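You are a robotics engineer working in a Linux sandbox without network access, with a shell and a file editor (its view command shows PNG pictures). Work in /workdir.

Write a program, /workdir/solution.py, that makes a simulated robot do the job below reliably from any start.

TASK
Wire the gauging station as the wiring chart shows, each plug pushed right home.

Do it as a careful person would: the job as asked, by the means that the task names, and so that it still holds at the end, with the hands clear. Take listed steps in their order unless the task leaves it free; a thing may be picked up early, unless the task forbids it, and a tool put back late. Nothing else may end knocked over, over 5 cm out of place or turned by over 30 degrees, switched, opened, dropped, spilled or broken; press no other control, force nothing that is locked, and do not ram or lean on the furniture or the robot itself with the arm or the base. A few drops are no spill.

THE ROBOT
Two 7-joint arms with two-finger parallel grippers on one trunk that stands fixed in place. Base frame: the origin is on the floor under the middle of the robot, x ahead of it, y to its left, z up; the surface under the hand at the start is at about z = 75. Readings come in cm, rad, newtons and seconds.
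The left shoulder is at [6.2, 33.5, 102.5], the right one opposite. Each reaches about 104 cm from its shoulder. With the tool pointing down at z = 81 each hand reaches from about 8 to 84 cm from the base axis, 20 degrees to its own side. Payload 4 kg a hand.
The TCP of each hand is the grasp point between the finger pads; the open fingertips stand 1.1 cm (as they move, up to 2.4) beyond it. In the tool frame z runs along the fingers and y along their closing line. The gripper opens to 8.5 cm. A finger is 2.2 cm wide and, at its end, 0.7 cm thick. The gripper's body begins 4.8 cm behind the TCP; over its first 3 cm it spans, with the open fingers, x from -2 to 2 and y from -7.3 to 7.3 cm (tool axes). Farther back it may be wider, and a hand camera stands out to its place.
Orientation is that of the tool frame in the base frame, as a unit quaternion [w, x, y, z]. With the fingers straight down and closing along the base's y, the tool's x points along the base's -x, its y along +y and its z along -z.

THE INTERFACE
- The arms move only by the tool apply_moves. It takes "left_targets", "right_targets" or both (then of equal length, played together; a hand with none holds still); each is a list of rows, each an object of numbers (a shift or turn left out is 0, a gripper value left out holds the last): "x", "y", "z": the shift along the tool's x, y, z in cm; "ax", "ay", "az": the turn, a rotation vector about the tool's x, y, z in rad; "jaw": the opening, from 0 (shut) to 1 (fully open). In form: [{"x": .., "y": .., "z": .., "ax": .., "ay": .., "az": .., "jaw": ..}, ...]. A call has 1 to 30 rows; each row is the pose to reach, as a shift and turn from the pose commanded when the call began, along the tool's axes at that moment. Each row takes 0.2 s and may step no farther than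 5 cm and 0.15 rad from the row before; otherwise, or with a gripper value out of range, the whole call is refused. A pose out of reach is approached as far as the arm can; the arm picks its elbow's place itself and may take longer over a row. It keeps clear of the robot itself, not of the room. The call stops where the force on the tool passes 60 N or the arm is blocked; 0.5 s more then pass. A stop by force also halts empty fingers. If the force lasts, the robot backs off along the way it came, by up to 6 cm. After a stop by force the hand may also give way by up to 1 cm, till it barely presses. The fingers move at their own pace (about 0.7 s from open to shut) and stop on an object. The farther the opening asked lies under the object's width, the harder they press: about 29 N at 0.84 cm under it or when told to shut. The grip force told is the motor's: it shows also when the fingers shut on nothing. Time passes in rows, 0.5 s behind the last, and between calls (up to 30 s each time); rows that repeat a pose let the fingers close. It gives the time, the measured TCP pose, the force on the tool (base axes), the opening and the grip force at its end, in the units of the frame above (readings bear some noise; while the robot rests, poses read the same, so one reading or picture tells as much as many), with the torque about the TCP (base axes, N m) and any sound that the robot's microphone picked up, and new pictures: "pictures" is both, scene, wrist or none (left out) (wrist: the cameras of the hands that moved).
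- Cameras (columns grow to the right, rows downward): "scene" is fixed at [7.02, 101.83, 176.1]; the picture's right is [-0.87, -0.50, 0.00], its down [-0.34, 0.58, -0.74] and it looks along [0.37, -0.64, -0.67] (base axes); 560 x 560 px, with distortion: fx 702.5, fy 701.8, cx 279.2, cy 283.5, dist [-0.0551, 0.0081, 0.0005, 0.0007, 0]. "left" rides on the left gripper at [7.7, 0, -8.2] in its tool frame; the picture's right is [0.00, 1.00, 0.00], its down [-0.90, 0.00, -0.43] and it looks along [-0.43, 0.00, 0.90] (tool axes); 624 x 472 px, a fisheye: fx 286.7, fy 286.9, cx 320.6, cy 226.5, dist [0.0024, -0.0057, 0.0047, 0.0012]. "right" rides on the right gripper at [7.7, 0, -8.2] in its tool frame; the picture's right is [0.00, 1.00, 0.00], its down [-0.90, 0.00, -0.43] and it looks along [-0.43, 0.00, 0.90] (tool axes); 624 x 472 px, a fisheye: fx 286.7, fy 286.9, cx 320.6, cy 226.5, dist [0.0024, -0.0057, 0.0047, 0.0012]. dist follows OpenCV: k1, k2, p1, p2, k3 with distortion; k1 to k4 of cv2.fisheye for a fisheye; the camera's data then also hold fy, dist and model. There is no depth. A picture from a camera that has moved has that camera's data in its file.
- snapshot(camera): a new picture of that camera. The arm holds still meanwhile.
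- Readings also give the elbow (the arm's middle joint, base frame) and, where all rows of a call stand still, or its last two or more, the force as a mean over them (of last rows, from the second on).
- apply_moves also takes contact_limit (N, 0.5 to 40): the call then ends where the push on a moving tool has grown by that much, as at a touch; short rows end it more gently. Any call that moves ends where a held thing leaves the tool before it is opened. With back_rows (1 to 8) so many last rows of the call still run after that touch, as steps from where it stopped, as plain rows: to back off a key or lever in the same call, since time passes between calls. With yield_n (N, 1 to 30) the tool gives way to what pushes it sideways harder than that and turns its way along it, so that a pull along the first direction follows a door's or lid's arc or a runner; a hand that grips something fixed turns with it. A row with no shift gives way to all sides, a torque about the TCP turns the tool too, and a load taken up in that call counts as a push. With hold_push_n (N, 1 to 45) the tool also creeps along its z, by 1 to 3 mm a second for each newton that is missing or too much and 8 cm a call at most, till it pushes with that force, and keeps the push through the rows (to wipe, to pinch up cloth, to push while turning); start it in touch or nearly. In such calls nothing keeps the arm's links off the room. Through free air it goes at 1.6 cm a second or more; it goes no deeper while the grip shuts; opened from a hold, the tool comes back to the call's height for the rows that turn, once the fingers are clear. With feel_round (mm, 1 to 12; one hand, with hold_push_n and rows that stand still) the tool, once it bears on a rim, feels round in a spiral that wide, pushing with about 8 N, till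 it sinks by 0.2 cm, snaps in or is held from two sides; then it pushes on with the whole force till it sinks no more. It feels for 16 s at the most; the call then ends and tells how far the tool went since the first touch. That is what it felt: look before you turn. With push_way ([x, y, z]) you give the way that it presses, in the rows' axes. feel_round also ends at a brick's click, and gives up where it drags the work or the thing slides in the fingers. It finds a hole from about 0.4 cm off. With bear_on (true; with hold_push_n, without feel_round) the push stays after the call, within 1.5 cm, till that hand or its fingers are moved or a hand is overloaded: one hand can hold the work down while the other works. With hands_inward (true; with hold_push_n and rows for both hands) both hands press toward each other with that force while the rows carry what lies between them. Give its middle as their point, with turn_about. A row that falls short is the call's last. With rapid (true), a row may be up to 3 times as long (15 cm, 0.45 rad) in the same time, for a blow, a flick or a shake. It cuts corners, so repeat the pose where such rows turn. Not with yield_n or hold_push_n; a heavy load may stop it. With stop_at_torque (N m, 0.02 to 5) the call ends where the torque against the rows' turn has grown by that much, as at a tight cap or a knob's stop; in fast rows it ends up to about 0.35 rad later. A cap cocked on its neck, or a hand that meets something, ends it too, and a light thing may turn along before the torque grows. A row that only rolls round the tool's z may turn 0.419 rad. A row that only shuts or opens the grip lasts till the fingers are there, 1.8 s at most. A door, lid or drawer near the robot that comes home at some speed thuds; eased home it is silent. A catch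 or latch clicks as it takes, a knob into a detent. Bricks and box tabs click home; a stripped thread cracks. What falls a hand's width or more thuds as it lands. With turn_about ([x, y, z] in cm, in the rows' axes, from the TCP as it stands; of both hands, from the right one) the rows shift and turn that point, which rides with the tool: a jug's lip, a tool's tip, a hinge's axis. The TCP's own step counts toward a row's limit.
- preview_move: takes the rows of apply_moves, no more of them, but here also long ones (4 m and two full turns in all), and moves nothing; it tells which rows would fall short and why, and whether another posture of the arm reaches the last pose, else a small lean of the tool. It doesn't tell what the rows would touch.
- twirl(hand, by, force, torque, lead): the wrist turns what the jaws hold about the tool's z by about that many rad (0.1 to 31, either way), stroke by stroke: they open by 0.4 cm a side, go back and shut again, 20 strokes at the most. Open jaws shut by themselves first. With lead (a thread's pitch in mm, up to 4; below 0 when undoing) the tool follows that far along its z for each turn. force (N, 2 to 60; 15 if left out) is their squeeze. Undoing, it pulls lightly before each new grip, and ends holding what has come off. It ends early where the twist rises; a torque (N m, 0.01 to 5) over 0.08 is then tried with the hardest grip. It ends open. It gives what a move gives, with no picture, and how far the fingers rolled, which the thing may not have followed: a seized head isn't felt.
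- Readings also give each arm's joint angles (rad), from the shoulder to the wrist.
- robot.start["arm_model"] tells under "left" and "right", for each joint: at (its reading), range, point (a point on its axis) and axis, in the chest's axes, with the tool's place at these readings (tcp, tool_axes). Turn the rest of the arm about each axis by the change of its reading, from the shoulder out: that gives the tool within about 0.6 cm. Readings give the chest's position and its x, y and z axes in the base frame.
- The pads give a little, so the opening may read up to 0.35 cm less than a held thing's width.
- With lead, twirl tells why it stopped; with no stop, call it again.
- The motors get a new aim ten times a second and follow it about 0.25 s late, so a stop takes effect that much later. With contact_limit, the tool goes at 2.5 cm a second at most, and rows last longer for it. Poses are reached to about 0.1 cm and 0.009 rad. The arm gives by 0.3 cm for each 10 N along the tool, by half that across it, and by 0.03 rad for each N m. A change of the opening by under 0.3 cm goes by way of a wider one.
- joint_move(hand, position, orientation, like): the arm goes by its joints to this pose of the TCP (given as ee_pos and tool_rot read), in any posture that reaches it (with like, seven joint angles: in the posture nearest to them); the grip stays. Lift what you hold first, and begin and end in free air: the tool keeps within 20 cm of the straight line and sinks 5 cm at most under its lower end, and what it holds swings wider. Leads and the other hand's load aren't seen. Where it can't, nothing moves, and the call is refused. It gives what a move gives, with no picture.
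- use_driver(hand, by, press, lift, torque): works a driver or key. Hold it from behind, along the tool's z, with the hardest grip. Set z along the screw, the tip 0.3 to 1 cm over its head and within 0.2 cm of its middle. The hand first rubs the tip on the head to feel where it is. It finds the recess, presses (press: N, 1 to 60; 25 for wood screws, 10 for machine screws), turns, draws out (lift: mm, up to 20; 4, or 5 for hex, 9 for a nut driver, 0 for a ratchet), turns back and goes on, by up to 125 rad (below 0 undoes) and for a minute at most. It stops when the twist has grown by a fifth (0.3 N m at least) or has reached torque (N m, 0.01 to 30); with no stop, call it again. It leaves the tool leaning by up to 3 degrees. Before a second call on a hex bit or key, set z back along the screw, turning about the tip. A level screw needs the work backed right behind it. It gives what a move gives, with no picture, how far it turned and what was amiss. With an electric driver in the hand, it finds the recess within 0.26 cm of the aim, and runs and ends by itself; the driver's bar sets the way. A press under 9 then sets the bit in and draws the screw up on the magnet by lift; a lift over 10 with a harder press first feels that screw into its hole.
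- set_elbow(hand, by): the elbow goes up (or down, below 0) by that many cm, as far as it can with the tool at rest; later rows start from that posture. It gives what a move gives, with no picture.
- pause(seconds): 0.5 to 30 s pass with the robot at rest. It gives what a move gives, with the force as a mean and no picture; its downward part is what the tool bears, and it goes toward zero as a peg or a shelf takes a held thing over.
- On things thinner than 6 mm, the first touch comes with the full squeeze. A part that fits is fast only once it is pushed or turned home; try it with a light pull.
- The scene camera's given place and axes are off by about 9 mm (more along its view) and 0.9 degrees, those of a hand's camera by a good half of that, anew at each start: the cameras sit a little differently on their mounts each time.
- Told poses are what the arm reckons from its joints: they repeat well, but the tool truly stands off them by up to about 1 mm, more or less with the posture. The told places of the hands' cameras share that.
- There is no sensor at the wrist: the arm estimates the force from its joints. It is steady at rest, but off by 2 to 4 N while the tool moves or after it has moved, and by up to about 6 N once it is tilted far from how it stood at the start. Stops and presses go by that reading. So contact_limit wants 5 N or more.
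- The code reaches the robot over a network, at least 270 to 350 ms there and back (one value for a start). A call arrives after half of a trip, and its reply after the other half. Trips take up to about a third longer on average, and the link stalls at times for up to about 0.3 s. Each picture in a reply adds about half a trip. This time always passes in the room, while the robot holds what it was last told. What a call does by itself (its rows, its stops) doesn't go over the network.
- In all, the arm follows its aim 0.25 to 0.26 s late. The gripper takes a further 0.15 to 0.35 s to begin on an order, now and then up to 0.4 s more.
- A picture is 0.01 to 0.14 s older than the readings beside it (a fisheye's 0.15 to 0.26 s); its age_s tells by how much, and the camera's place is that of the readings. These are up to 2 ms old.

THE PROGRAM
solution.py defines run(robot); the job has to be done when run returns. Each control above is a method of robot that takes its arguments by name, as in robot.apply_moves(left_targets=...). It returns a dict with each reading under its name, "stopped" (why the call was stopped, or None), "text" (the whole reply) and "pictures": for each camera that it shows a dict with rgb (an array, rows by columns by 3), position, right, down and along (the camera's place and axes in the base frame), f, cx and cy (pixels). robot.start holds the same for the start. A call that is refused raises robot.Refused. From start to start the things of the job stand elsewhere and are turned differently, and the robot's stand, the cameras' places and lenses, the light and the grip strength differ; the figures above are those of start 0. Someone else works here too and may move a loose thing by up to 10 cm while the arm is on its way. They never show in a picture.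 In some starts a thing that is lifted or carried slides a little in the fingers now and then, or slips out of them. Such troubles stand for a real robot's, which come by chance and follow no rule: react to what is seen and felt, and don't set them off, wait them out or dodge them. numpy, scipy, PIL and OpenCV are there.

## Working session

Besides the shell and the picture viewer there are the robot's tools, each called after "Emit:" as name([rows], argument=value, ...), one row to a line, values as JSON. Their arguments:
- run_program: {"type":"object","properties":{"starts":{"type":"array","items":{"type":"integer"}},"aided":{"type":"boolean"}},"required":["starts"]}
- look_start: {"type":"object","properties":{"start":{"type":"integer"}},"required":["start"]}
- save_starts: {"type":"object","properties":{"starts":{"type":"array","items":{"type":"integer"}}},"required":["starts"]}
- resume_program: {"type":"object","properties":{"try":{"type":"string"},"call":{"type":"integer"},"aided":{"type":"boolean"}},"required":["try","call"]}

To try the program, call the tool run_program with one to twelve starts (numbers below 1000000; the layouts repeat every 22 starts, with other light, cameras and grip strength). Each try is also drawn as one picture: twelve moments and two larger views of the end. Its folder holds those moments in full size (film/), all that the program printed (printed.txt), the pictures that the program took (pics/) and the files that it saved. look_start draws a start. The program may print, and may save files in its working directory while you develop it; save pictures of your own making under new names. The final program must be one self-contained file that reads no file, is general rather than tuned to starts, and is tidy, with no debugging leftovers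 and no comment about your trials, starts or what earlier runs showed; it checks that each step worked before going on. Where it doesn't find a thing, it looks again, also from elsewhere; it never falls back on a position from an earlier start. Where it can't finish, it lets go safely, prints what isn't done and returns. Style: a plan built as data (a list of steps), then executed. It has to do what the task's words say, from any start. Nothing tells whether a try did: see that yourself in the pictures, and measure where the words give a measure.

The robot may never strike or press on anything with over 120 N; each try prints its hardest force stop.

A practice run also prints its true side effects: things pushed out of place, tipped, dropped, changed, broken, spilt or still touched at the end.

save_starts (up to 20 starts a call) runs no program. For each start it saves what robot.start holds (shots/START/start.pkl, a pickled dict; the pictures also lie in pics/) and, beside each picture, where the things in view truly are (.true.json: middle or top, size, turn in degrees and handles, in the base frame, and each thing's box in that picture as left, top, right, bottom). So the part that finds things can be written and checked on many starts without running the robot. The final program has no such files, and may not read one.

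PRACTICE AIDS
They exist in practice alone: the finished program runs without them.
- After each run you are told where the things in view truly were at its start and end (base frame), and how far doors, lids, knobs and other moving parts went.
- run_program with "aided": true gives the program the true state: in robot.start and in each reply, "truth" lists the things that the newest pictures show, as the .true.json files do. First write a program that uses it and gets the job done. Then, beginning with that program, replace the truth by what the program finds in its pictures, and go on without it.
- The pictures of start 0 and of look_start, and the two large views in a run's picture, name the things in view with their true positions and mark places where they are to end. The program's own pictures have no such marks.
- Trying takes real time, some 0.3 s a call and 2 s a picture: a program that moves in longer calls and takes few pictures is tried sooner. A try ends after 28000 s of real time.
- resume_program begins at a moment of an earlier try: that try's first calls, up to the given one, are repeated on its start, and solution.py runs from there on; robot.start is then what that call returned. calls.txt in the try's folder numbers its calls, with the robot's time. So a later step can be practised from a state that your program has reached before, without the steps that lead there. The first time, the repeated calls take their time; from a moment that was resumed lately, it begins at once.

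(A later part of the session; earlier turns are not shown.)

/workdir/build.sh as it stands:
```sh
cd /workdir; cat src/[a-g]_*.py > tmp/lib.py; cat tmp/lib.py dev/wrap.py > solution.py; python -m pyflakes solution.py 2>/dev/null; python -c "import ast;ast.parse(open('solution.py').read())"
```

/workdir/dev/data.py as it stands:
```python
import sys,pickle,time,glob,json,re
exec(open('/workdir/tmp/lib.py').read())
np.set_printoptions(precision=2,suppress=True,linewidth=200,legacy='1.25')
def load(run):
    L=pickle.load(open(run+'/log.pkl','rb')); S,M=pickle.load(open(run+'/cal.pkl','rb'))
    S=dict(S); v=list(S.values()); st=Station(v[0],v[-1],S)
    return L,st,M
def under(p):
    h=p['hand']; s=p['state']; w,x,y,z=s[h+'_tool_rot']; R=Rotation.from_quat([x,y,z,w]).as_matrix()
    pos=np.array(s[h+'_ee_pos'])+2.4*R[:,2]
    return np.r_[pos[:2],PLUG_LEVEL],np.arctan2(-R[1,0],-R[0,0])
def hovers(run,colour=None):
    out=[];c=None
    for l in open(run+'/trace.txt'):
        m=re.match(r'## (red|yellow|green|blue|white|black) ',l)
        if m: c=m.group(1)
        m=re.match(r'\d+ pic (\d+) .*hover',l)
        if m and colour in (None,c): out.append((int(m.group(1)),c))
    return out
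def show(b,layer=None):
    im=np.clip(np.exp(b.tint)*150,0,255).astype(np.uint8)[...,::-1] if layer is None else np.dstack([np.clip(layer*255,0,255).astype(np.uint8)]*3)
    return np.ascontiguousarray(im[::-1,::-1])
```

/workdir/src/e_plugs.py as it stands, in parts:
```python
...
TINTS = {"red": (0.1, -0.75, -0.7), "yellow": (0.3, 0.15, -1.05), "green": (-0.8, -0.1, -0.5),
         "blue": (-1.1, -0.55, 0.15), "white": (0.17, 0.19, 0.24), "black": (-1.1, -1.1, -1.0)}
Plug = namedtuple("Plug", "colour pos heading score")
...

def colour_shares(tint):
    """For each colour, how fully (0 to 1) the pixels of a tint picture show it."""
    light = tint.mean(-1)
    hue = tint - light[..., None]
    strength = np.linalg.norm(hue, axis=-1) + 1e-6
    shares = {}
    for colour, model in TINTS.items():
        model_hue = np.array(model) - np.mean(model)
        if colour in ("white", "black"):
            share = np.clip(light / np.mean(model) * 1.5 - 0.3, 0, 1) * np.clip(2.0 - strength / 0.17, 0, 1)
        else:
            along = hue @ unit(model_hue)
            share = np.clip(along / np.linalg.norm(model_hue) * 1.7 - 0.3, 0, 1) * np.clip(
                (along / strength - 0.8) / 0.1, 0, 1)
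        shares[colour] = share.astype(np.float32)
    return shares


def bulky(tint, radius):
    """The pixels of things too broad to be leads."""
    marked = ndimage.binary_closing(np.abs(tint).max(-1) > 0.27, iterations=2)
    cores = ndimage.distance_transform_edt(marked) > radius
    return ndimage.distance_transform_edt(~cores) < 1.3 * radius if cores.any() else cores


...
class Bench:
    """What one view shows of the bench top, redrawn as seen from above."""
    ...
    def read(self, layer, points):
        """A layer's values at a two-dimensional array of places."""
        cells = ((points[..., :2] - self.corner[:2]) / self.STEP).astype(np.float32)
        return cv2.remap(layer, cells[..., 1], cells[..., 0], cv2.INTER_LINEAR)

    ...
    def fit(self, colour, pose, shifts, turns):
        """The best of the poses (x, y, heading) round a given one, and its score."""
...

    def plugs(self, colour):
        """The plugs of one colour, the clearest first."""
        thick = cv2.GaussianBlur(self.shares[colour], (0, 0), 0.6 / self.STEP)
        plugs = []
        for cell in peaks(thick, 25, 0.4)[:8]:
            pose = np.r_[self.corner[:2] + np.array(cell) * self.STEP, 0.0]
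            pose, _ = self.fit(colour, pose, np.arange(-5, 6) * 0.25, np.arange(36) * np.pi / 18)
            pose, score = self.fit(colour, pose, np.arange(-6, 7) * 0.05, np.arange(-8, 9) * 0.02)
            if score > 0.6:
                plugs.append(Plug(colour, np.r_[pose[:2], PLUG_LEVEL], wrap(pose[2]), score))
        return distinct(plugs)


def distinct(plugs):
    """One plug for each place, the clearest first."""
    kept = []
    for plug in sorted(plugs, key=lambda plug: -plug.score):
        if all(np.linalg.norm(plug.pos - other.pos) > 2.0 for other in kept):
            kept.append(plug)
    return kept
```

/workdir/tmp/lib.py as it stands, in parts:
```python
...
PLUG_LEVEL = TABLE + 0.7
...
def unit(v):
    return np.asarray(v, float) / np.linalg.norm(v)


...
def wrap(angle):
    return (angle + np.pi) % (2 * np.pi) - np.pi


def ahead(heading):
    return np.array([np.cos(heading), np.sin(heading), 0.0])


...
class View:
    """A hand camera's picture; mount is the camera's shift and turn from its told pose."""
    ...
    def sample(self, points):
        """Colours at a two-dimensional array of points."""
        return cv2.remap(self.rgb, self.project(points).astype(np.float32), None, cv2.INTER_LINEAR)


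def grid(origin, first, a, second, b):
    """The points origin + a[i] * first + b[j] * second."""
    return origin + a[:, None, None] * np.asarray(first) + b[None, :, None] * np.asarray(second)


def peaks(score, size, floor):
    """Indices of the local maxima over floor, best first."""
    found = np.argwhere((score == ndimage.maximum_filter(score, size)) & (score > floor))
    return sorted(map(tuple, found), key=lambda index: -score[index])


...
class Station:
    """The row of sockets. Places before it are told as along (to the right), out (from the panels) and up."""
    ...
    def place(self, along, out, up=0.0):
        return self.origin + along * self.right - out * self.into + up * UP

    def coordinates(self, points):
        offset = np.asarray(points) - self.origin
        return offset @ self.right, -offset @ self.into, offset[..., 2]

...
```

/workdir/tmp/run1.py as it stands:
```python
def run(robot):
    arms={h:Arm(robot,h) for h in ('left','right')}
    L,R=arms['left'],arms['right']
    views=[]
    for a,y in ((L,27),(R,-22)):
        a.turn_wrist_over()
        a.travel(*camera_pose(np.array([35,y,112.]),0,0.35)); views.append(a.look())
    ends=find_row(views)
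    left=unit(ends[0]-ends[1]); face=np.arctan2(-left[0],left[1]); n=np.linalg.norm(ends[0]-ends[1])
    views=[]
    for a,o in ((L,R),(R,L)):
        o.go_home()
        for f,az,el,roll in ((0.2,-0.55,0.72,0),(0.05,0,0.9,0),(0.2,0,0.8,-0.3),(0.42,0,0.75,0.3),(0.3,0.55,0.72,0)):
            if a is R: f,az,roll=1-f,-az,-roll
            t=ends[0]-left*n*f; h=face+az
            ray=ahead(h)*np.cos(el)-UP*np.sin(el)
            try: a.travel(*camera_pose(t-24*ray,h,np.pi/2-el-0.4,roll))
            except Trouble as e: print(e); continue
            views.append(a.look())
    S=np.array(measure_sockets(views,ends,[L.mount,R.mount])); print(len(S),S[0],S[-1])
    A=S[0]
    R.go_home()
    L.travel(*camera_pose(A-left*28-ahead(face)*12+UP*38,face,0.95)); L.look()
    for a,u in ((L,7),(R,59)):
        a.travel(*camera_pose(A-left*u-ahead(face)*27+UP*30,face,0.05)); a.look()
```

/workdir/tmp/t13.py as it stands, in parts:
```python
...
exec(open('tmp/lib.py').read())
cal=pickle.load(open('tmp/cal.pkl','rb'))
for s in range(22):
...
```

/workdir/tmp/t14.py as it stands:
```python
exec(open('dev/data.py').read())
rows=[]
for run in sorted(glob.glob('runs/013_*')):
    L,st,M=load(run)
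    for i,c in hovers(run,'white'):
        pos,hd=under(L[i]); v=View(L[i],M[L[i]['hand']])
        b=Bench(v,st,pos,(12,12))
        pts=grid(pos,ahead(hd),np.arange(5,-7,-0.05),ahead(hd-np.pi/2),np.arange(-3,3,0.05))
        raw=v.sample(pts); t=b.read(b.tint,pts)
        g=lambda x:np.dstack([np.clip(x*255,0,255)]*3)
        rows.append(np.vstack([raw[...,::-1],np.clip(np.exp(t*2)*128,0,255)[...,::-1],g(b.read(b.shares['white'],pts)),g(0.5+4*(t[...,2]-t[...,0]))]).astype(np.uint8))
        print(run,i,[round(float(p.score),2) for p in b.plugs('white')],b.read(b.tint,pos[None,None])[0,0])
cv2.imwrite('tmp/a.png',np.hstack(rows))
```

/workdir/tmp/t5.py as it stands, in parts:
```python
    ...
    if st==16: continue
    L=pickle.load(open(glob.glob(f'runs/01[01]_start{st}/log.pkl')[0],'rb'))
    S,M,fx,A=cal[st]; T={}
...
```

View /workdir/tmp/a.png

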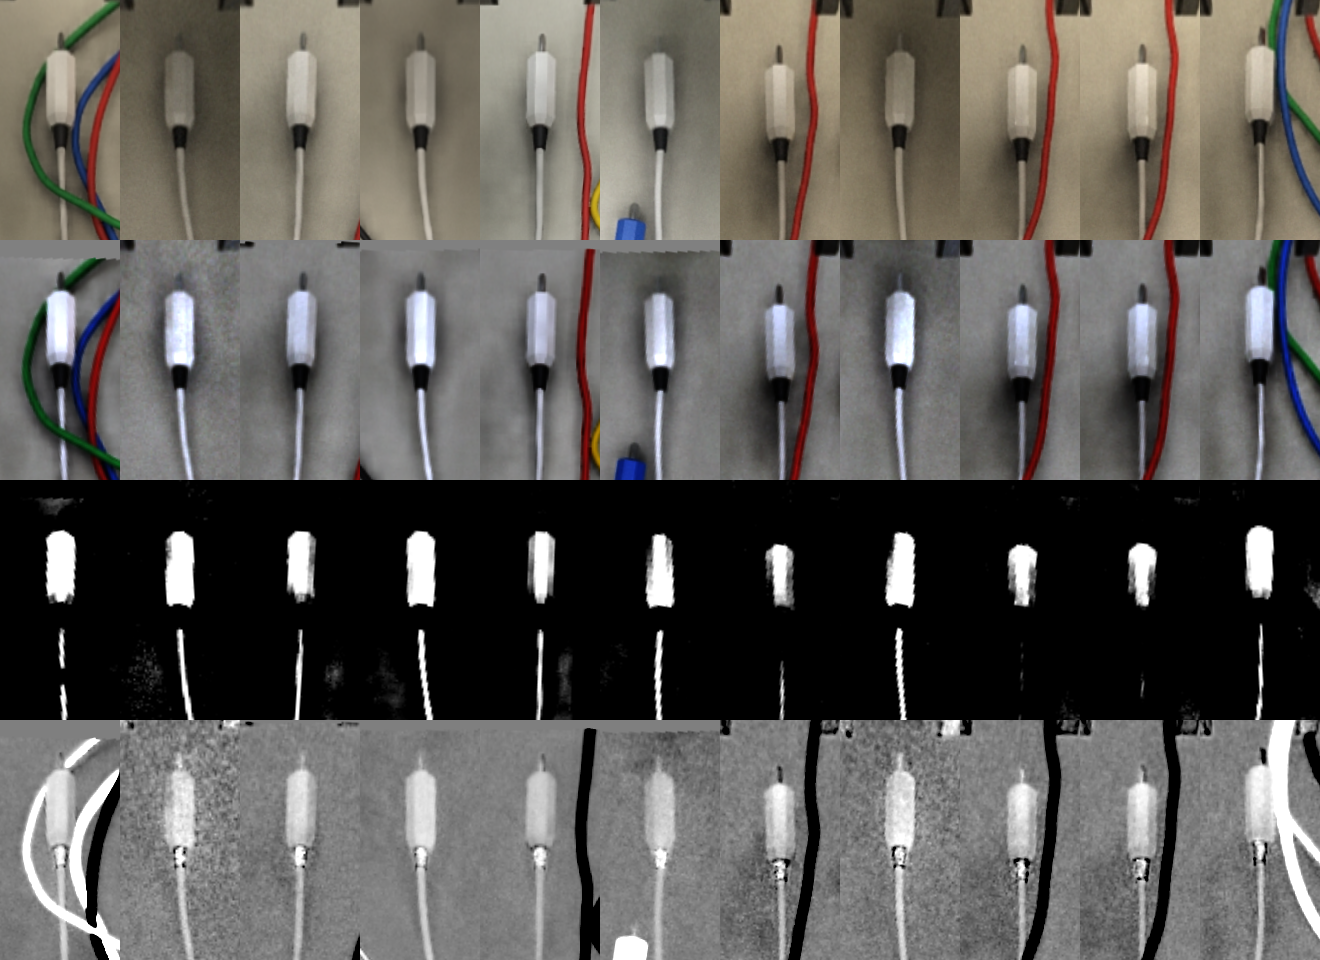

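```bash
cd /workdir; python - <<'EOF'
s=open('src/e_plugs.py').read()
old=s[s.index('        if colour in ("white", "black"):'):s.index('        else:\n            along = hue')]
new='''        if colour in ("white", "black"):
            share = light / np.mean(model) * 1.5 - 0.3
            if colour == "white":
                cool = cv2.GaussianBlur(tint[..., 2] - tint[..., 0], (0, 0), 1.0) / (model[2] - model[0])
                share = np.maximum(share, np.minimum(cool * 1.6 - 0.5, light * 5.0 + 2.0))
            share = np.clip(share, 0, 1) * np.clip(2.0 - strength / 0.17, 0, 1)
'''
s=s.replace(old,new).replace('"white": (0.17, 0.19, 0.24)','"white": (0.16, 0.19, 0.24)')
open('src/e_plugs.py','w').write(s)
EOF
sh build.sh; python tmp/t14.py; grep -h 'tool went' runs/013_*/trace.txt | grep -v snap | sed 's/.*\[.the/the/' | cut -c1-260
cat > tmp/t15.py <<'EOF'
exec(open('dev/data.py').read())
rows=[]
for run in ('runs/013_start0','runs/013_start2'):
    L,st,M=load(run)
    for p in L:
        if 'inspect' not in p['name']: continue
        v=View(p,M[p['hand']]); a=st.coordinates(v.pos)[0]
        pts=grid(st.place(a,0,4),-st.into,np.arange(-1.5,7,0.05),st.right,np.arange(-18,18,0.05))
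        rows.append(v.sample(pts)[...,::-1].astype(np.uint8))
if len(rows)%2: rows.append(rows[0]*0)
cv2.imwrite('tmp/a.png',np.vstack([np.hstack(rows[i:i+2]) for i in range(0,len(rows),2)]))
EOF
python tmp/t15.py
```

```text
runs/013_start0 56 [0.88] [0.35 0.38 0.45]
runs/013_start0 60 [0.92] [0.26 0.27 0.35]
runs/013_start1 56 [0.81] [0.2  0.23 0.29]
runs/013_start1 60 [0.94] [0.33 0.35 0.43]
runs/013_start11 35 [0.75] [0.2  0.22 0.28]
runs/013_start11 39 [0.86] [0.28 0.3  0.36]
runs/013_start2 41 [0.63] [0.17 0.2  0.27]
runs/013_start2 43 [0.91] [0.3  0.34 0.41]
runs/013_start2 46 [0.68] [0.2  0.22 0.3 ]
runs/013_start2 48 [0.64] [0.19 0.21 0.28]
runs/013_start2 75 [0.84] [0.23 0.25 0.32]
the right tool went since the first touch: [0.68, -0.01, 0.22]', 'stopped in row 3 (right hand): it sank and bears again, or is held from two sides; the commanded pose is now the measured one']
the right tool went since the first touch: [0.56, -0.09, 0.77]', 'stopped in row 3 (right hand): it sank and bears again, or is held from two sides; the commanded pose is now the measured one']
the right tool went since the first touch: [0.59, 0.09, 0.37]', 'stopped in row 3 (right hand): it sank and bears again, or is held from two sides; the commanded pose is now the measured one']
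the right tool went since the first touch: [0.03, 0.6, 0.17]']
the left tool went since the first touch: [0.01, -0.3, 0.5]']
the left tool went since the first touch: [0.01, 0.59, 0.16]']
the left tool went since the first touch: [0.01, 0.55, 0.18]']
```

View /workdir/tmp/a.png

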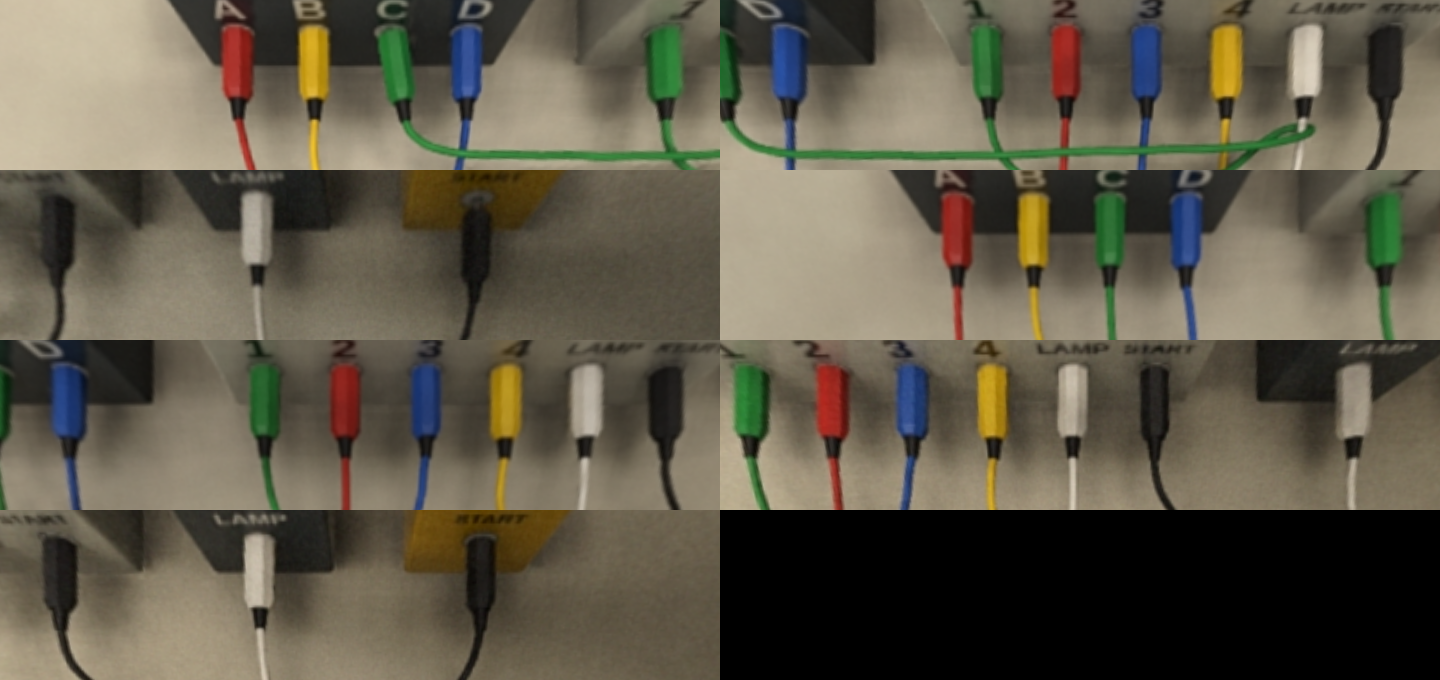

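```bash
cd /workdir; cat >> dev/data.py <<'EOF'
def parts(b,p):
    o=[]
    for outline,black,w in b.OUTLINE:
        u,v=outline.T
        pts=p.pos+np.outer(u,ahead(p.heading))+np.outer(v,ahead(p.heading+np.pi/2))
        o.append(b.read(b.shares['black' if black else p.colour],pts[None]).mean())
    return np.array(o)
EOF
sed -i "s/b.read(b.tint,pos\[None,None\])\[0,0\])/[parts(b,p) for p in b.plugs('white')])/" tmp/t14.py; python tmp/t14.py
```

```text
runs/013_start0 56 [0.88] [array([0.95, 0.95, 0.9 , 0.06, 0.03, 0.03, 1.  , 0.12, 0.82, 0.08], dtype=float32)]
runs/013_start0 60 [0.92] [array([0.97, 0.99, 1.  , 0.01, 0.25, 0.04, 1.  , 0.03, 0.89, 0.  ], dtype=float32)]
runs/013_start1 56 [0.81] [array([0.83, 0.91, 0.68, 0.  , 0.02, 0.  , 1.  , 0.06, 0.6 , 0.  ], dtype=float32)]
runs/013_start1 60 [0.94] [array([0.98, 0.99, 1.  , 0.  , 0.1 , 0.03, 1.  , 0.12, 0.87, 0.  ], dtype=float32)]
runs/013_start11 35 [0.75] [array([0.73, 0.84, 0.53, 0.  , 0.03, 0.  , 1.  , 0.13, 0.75, 0.  ], dtype=float32)]
runs/013_start11 39 [0.86] [array([0.85, 0.81, 1.  , 0.  , 0.07, 0.01, 1.  , 0.21, 0.89, 0.  ], dtype=float32)]
runs/013_start2 41 [0.63] [array([0.68, 0.91, 0.36, 0.  , 0.  , 0.  , 1.  , 0.28, 0.2 , 0.  ], dtype=float32)]
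runs/013_start2 43 [0.91] [array([0.96, 0.98, 1.  , 0.  , 0.2 , 0.03, 1.  , 0.25, 0.94, 0.  ], dtype=float32)]
runs/013_start2 46 [0.68] [array([0.72, 0.95, 0.45, 0.  , 0.05, 0.  , 0.99, 0.13, 0.29, 0.  ], dtype=float32)]
runs/013_start2 48 [0.64] [array([0.69, 0.86, 0.48, 0.  , 0.04, 0.  , 1.  , 0.14, 0.16, 0.  ], dtype=float32)]
runs/013_start2 75 [0.84] [array([0.94, 0.97, 0.79, 0.  , 0.03, 0.  , 1.  , 0.28, 0.51, 0.  ], dtype=float32)]
```

View /workdir/tmp/a.png

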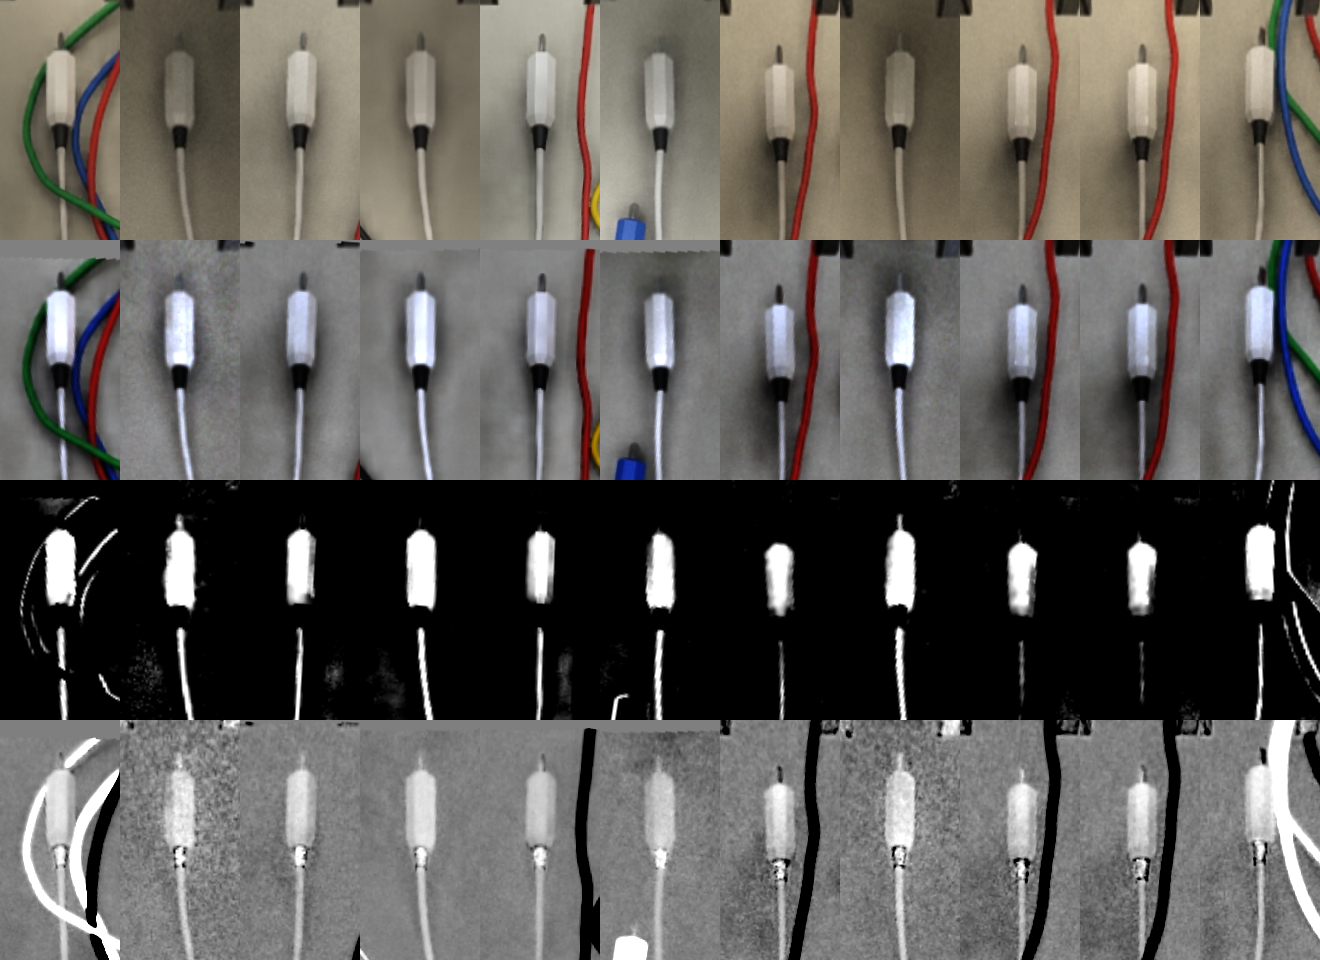

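```bash
cd /workdir; python - <<'EOF'
s=open('src/e_plugs.py').read()
a=s.index('def colour_shares'); b=s.index('def bulky')
s=s[:a]+'''def colour_shares(tint):
    """For each colour, how fully (0 to 1) the pixels of a tint picture show it."""
    light = tint.mean(-1)
    hue = tint - light[..., None]
    strength = np.linalg.norm(hue, axis=-1) + 1e-6
    shares = {}
    for colour, model in TINTS.items():
        model_hue = np.array(model) - np.mean(model)
        if colour == "white":
            cool = cv2.GaussianBlur(tint[..., 2] - tint[..., 0], (0, 0), 1.0) / (model[2] - model[0])
            share = np.maximum(light / np.mean(model) * 1.5 - 0.3, np.minimum(cool * 1.7 - 0.5, light * 5.0 + 2.0))
            purity = 2.0 - cv2.dilate(strength * (light > -0.8), np.ones((3, 3))) / 0.17
        elif colour == "black":
            share, purity = light / np.mean(model) * 1.5 - 0.3, 2.0 - strength / 0.17
        else:
            along = hue @ unit(model_hue)
            share, purity = along / np.linalg.norm(model_hue) * 1.7 - 0.3, (along / strength - 0.8) / 0.1
        shares[colour] = (np.clip(share, 0, 1) * np.clip(purity, 0, 1)).astype(np.float32)
    return shares


'''+s[b:]
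a=s.index('    def plugs(self, colour)'); b=s.index('def distinct')
s=s[:a]+'''    def plugs(self, colour, floor=0.6):
        """The plugs of one colour, the clearest first."""
        thick = cv2.GaussianBlur(self.shares[colour], (0, 0), 0.6 / self.STEP)
        plugs = []
        for cell in peaks(thick, 25, 0.6 * floor)[:6]:
            pose = np.r_[self.corner[:2] + np.array(cell) * self.STEP, 0.0]
            pose, _ = self.fit(colour, pose, np.arange(-5, 6) * 0.25, np.arange(36) * np.pi / 18)
            pose, score = self.fit(colour, pose, np.arange(-6, 7) * 0.05, np.arange(-8, 9) * 0.02)
            if score > floor:
                plugs.append(Plug(colour, np.r_[pose[:2], PLUG_LEVEL], wrap(pose[2]), score))
        return distinct(plugs)

    def lying_on(self, colour, plugs):
        """The colours of the leads that cut one lead, whose plugs are given, into pieces."""
        own = (self.shares[colour] > 0.4).astype(np.uint8)
        for plug in plugs:
            ends = (plug.pos - np.outer([0.0, 3.4], ahead(plug.heading)) - self.corner)[:, 1::-1] / self.STEP
            cv2.line(own, *ends.astype(int).tolist(), 1, 5)
        count, labels, stats, _ = cv2.connectedComponentsWithStats(own)
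        near = [ndimage.distance_transform_edt(labels != k) * self.STEP for k in range(1, count)
                if stats[k, cv2.CC_STAT_WIDTH:cv2.CC_STAT_AREA].max() * self.STEP > 3.0]
        if len(near) < 2:
            return set()
        gap = np.sort(near, axis=0)[:2].sum(0)
        gaps, count = ndimage.label(gap < 3.0)
        cutters = set()
        for k in range(1, count + 1):
            inside = (gaps == k) & (gap < gap[gaps == k].min() + 0.15)
            shown = {other: share[inside].mean() for other, share in self.shares.items() if other != colour}
            if max(shown.values()) > 0.25:
                cutters.add(max(shown, key=shown.get))
        return cutters


'''+s[b:]
open('src/e_plugs.py','w').write(s)
EOF
sh build.sh; cat > tmp/t16.py <<'EOF'
exec(open('dev/data.py').read())
cal=pickle.load(open('tmp/cal.pkl','rb'))
ims=[]
for s in map(int,sys.argv[1:]):
    L=pickle.load(open(glob.glob(f'runs/01[01]_start{s}/log.pkl')[0],'rb'))
    S,M,fx,A=cal[s]; st=Station(S[0],S[-1]); t0=time.time()
    B=[Bench(View(L[i],M[L[i]['hand']]),st,st.place(u,16),(22,40)) for i,u in ((13,7),(14,57))]
    t1=time.time(); P=[{c:b.plugs(c) for c in TINTS} for b in B]; t2=time.time()
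    rel=[f'{o[:3]}>{c[:3]}' for c in TINTS for o in set.union(*[b.lying_on(c,p[c]) for b,p in zip(B,P)])]
    print(s,rel,'%.1f %.1f %.1f'%(t1-t0,t2-t1,time.time()-t2))
    im=np.hstack([show(B[0])[60:420,190:650],show(B[1])[60:420,150:630]]); cv2.putText(im,f'{s} '+' '.join(rel),(5,350),0,0.7,(0,0,0),2); ims.append(im)
while len(ims)%2: ims.append(ims[0]*0)
cv2.imwrite('tmp/a.png',np.vstack([np.hstack(ims[i:i+2]) for i in range(0,len(ims),2)]))
EOF
python tmp/t16.py 0 1 2 4 5 9 10 15
```

```text
0 ['blu>red', 'bla>yel', 'red>blu', 'blu>whi'] 0.5 0.8 0.4
1 ['blu>bla'] 0.4 0.7 0.3
2 ['bla>blu', 'blu>bla'] 0.4 1.0 0.4
4 ['blu>whi'] 0.4 0.6 0.3
5 ['yel>red', 'bla>red', 'blu>whi', 'yel>bla'] 0.4 0.6 0.3
9 ['bla>blu', 'bla>whi', 'yel>bla'] 0.4 1.1 0.4
10 [] 0.4 0.9 0.4
15 ['whi>red', 'gre>whi', 'yel>bla', 'gre>bla'] 0.4 0.7 0.3
```

View /workdir/tmp/a.png

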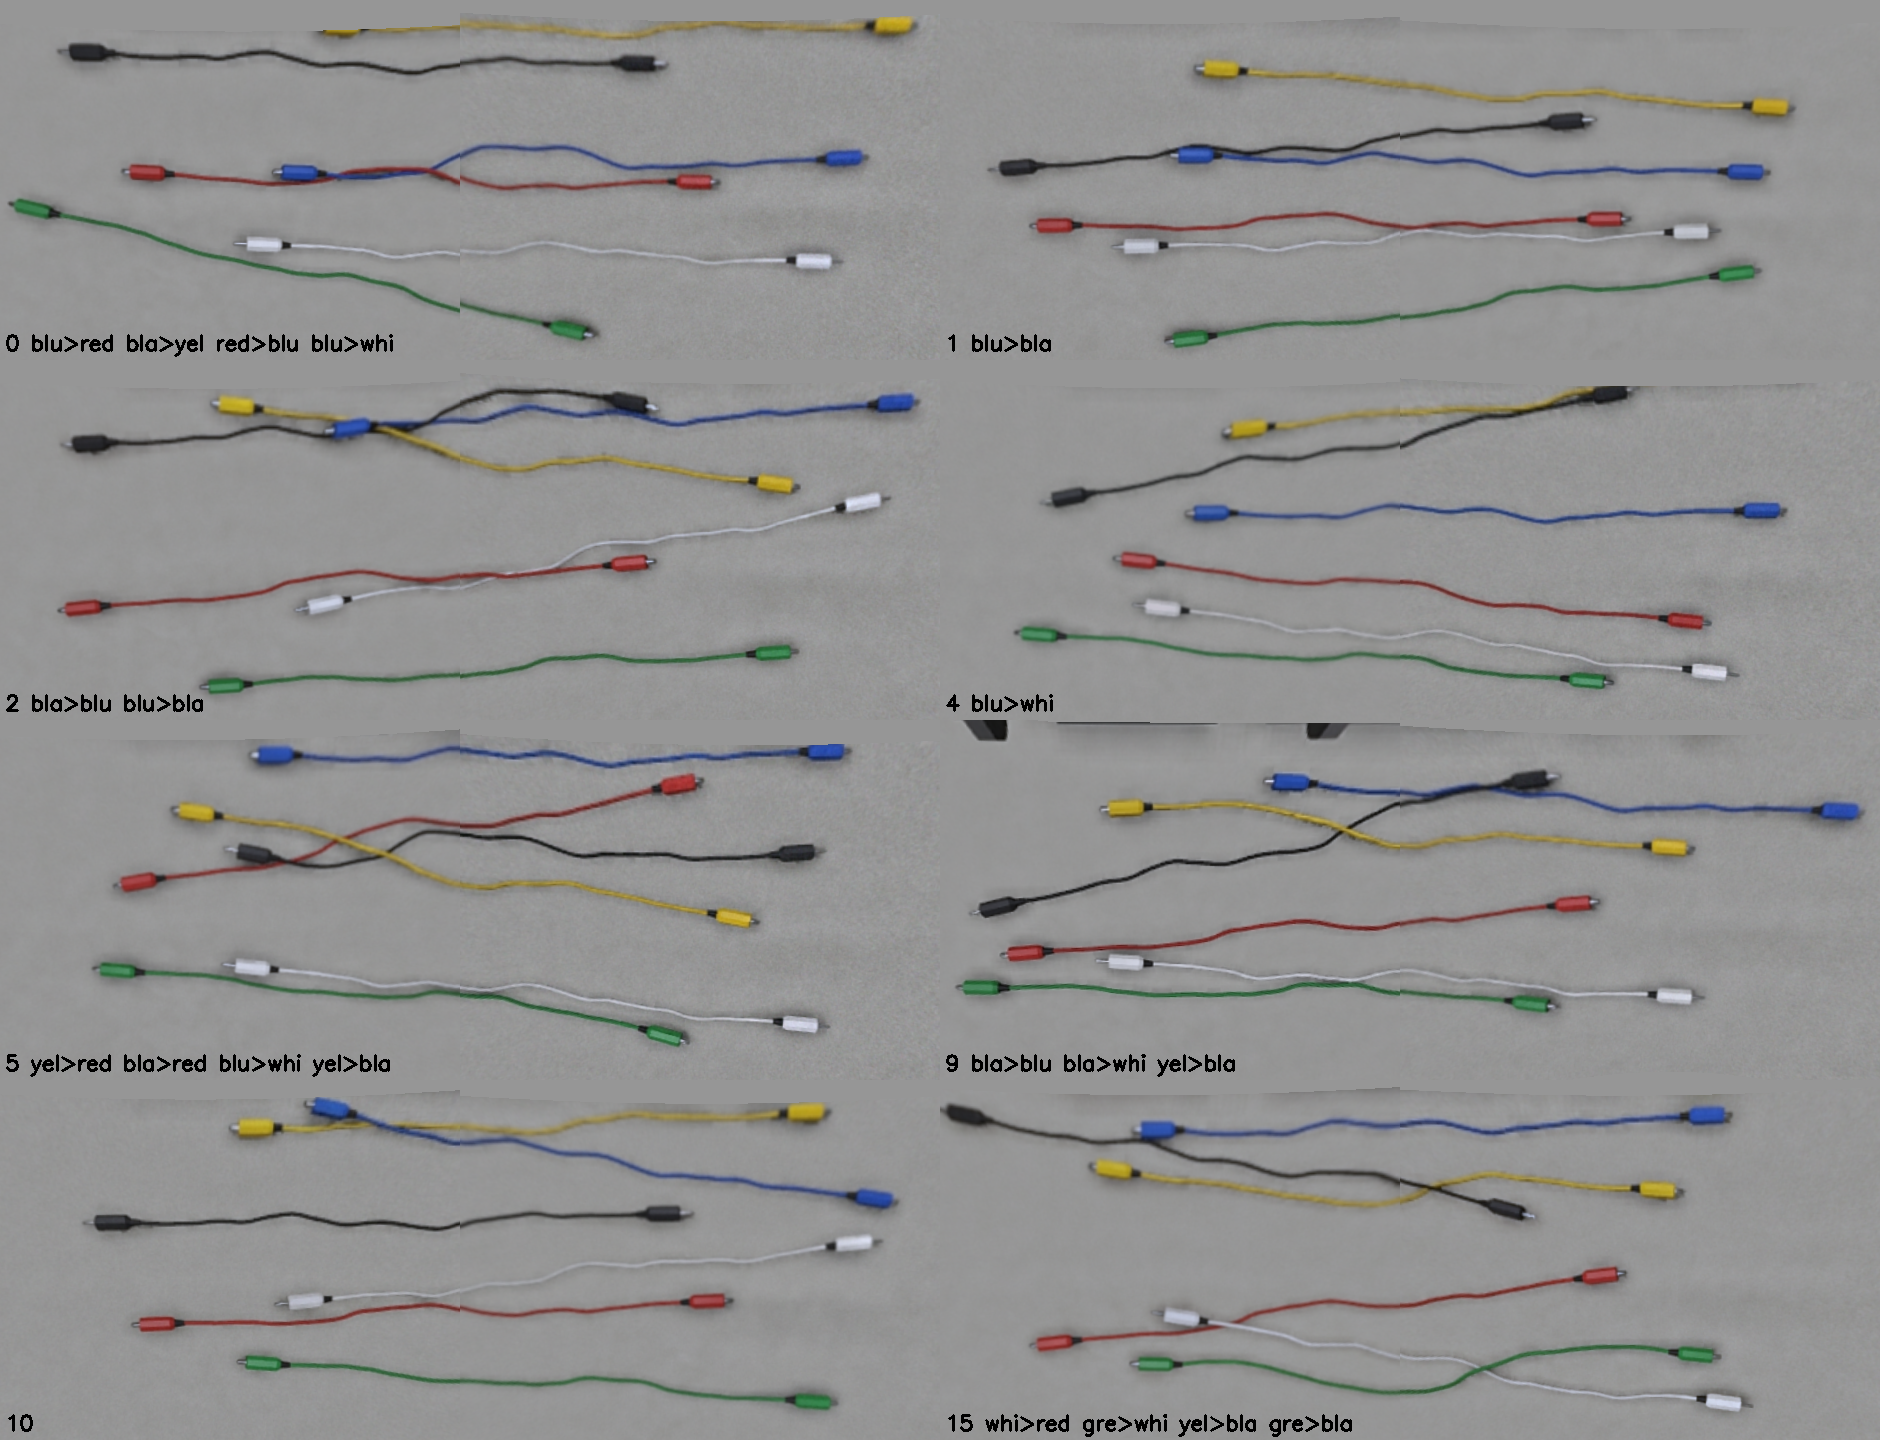

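```bash
cd /workdir; python - <<'EOF'
s=open('src/e_plugs.py').read()
a=s.index('    def lying_on'); b=s.index('def distinct')
open('tmp/lying_on.txt','w').write(s[a:b])
s=s[:a].rstrip()+'\n\n\n'+s[b:]
open('src/e_plugs.py','w').write(s)
import pickle,cv2,numpy as np,glob
ims=[]
for st in (0,2,5,9,13,21):
    L=pickle.load(open(glob.glob(f'runs/01[01]_start{st}/log.pkl')[0],'rb'))
    ims.append(L[12]['rgb'][::-1,::-1,::-1])
cv2.imwrite('tmp/a.png',np.vstack([np.hstack(ims[:3]),np.hstack(ims[3:])]))
EOF
grep -n "0.95" tmp/run1.py
```

```text
23:    L.travel(*camera_pose(A-left*28-ahead(face)*12+UP*38,face,0.95)); L.look()
```

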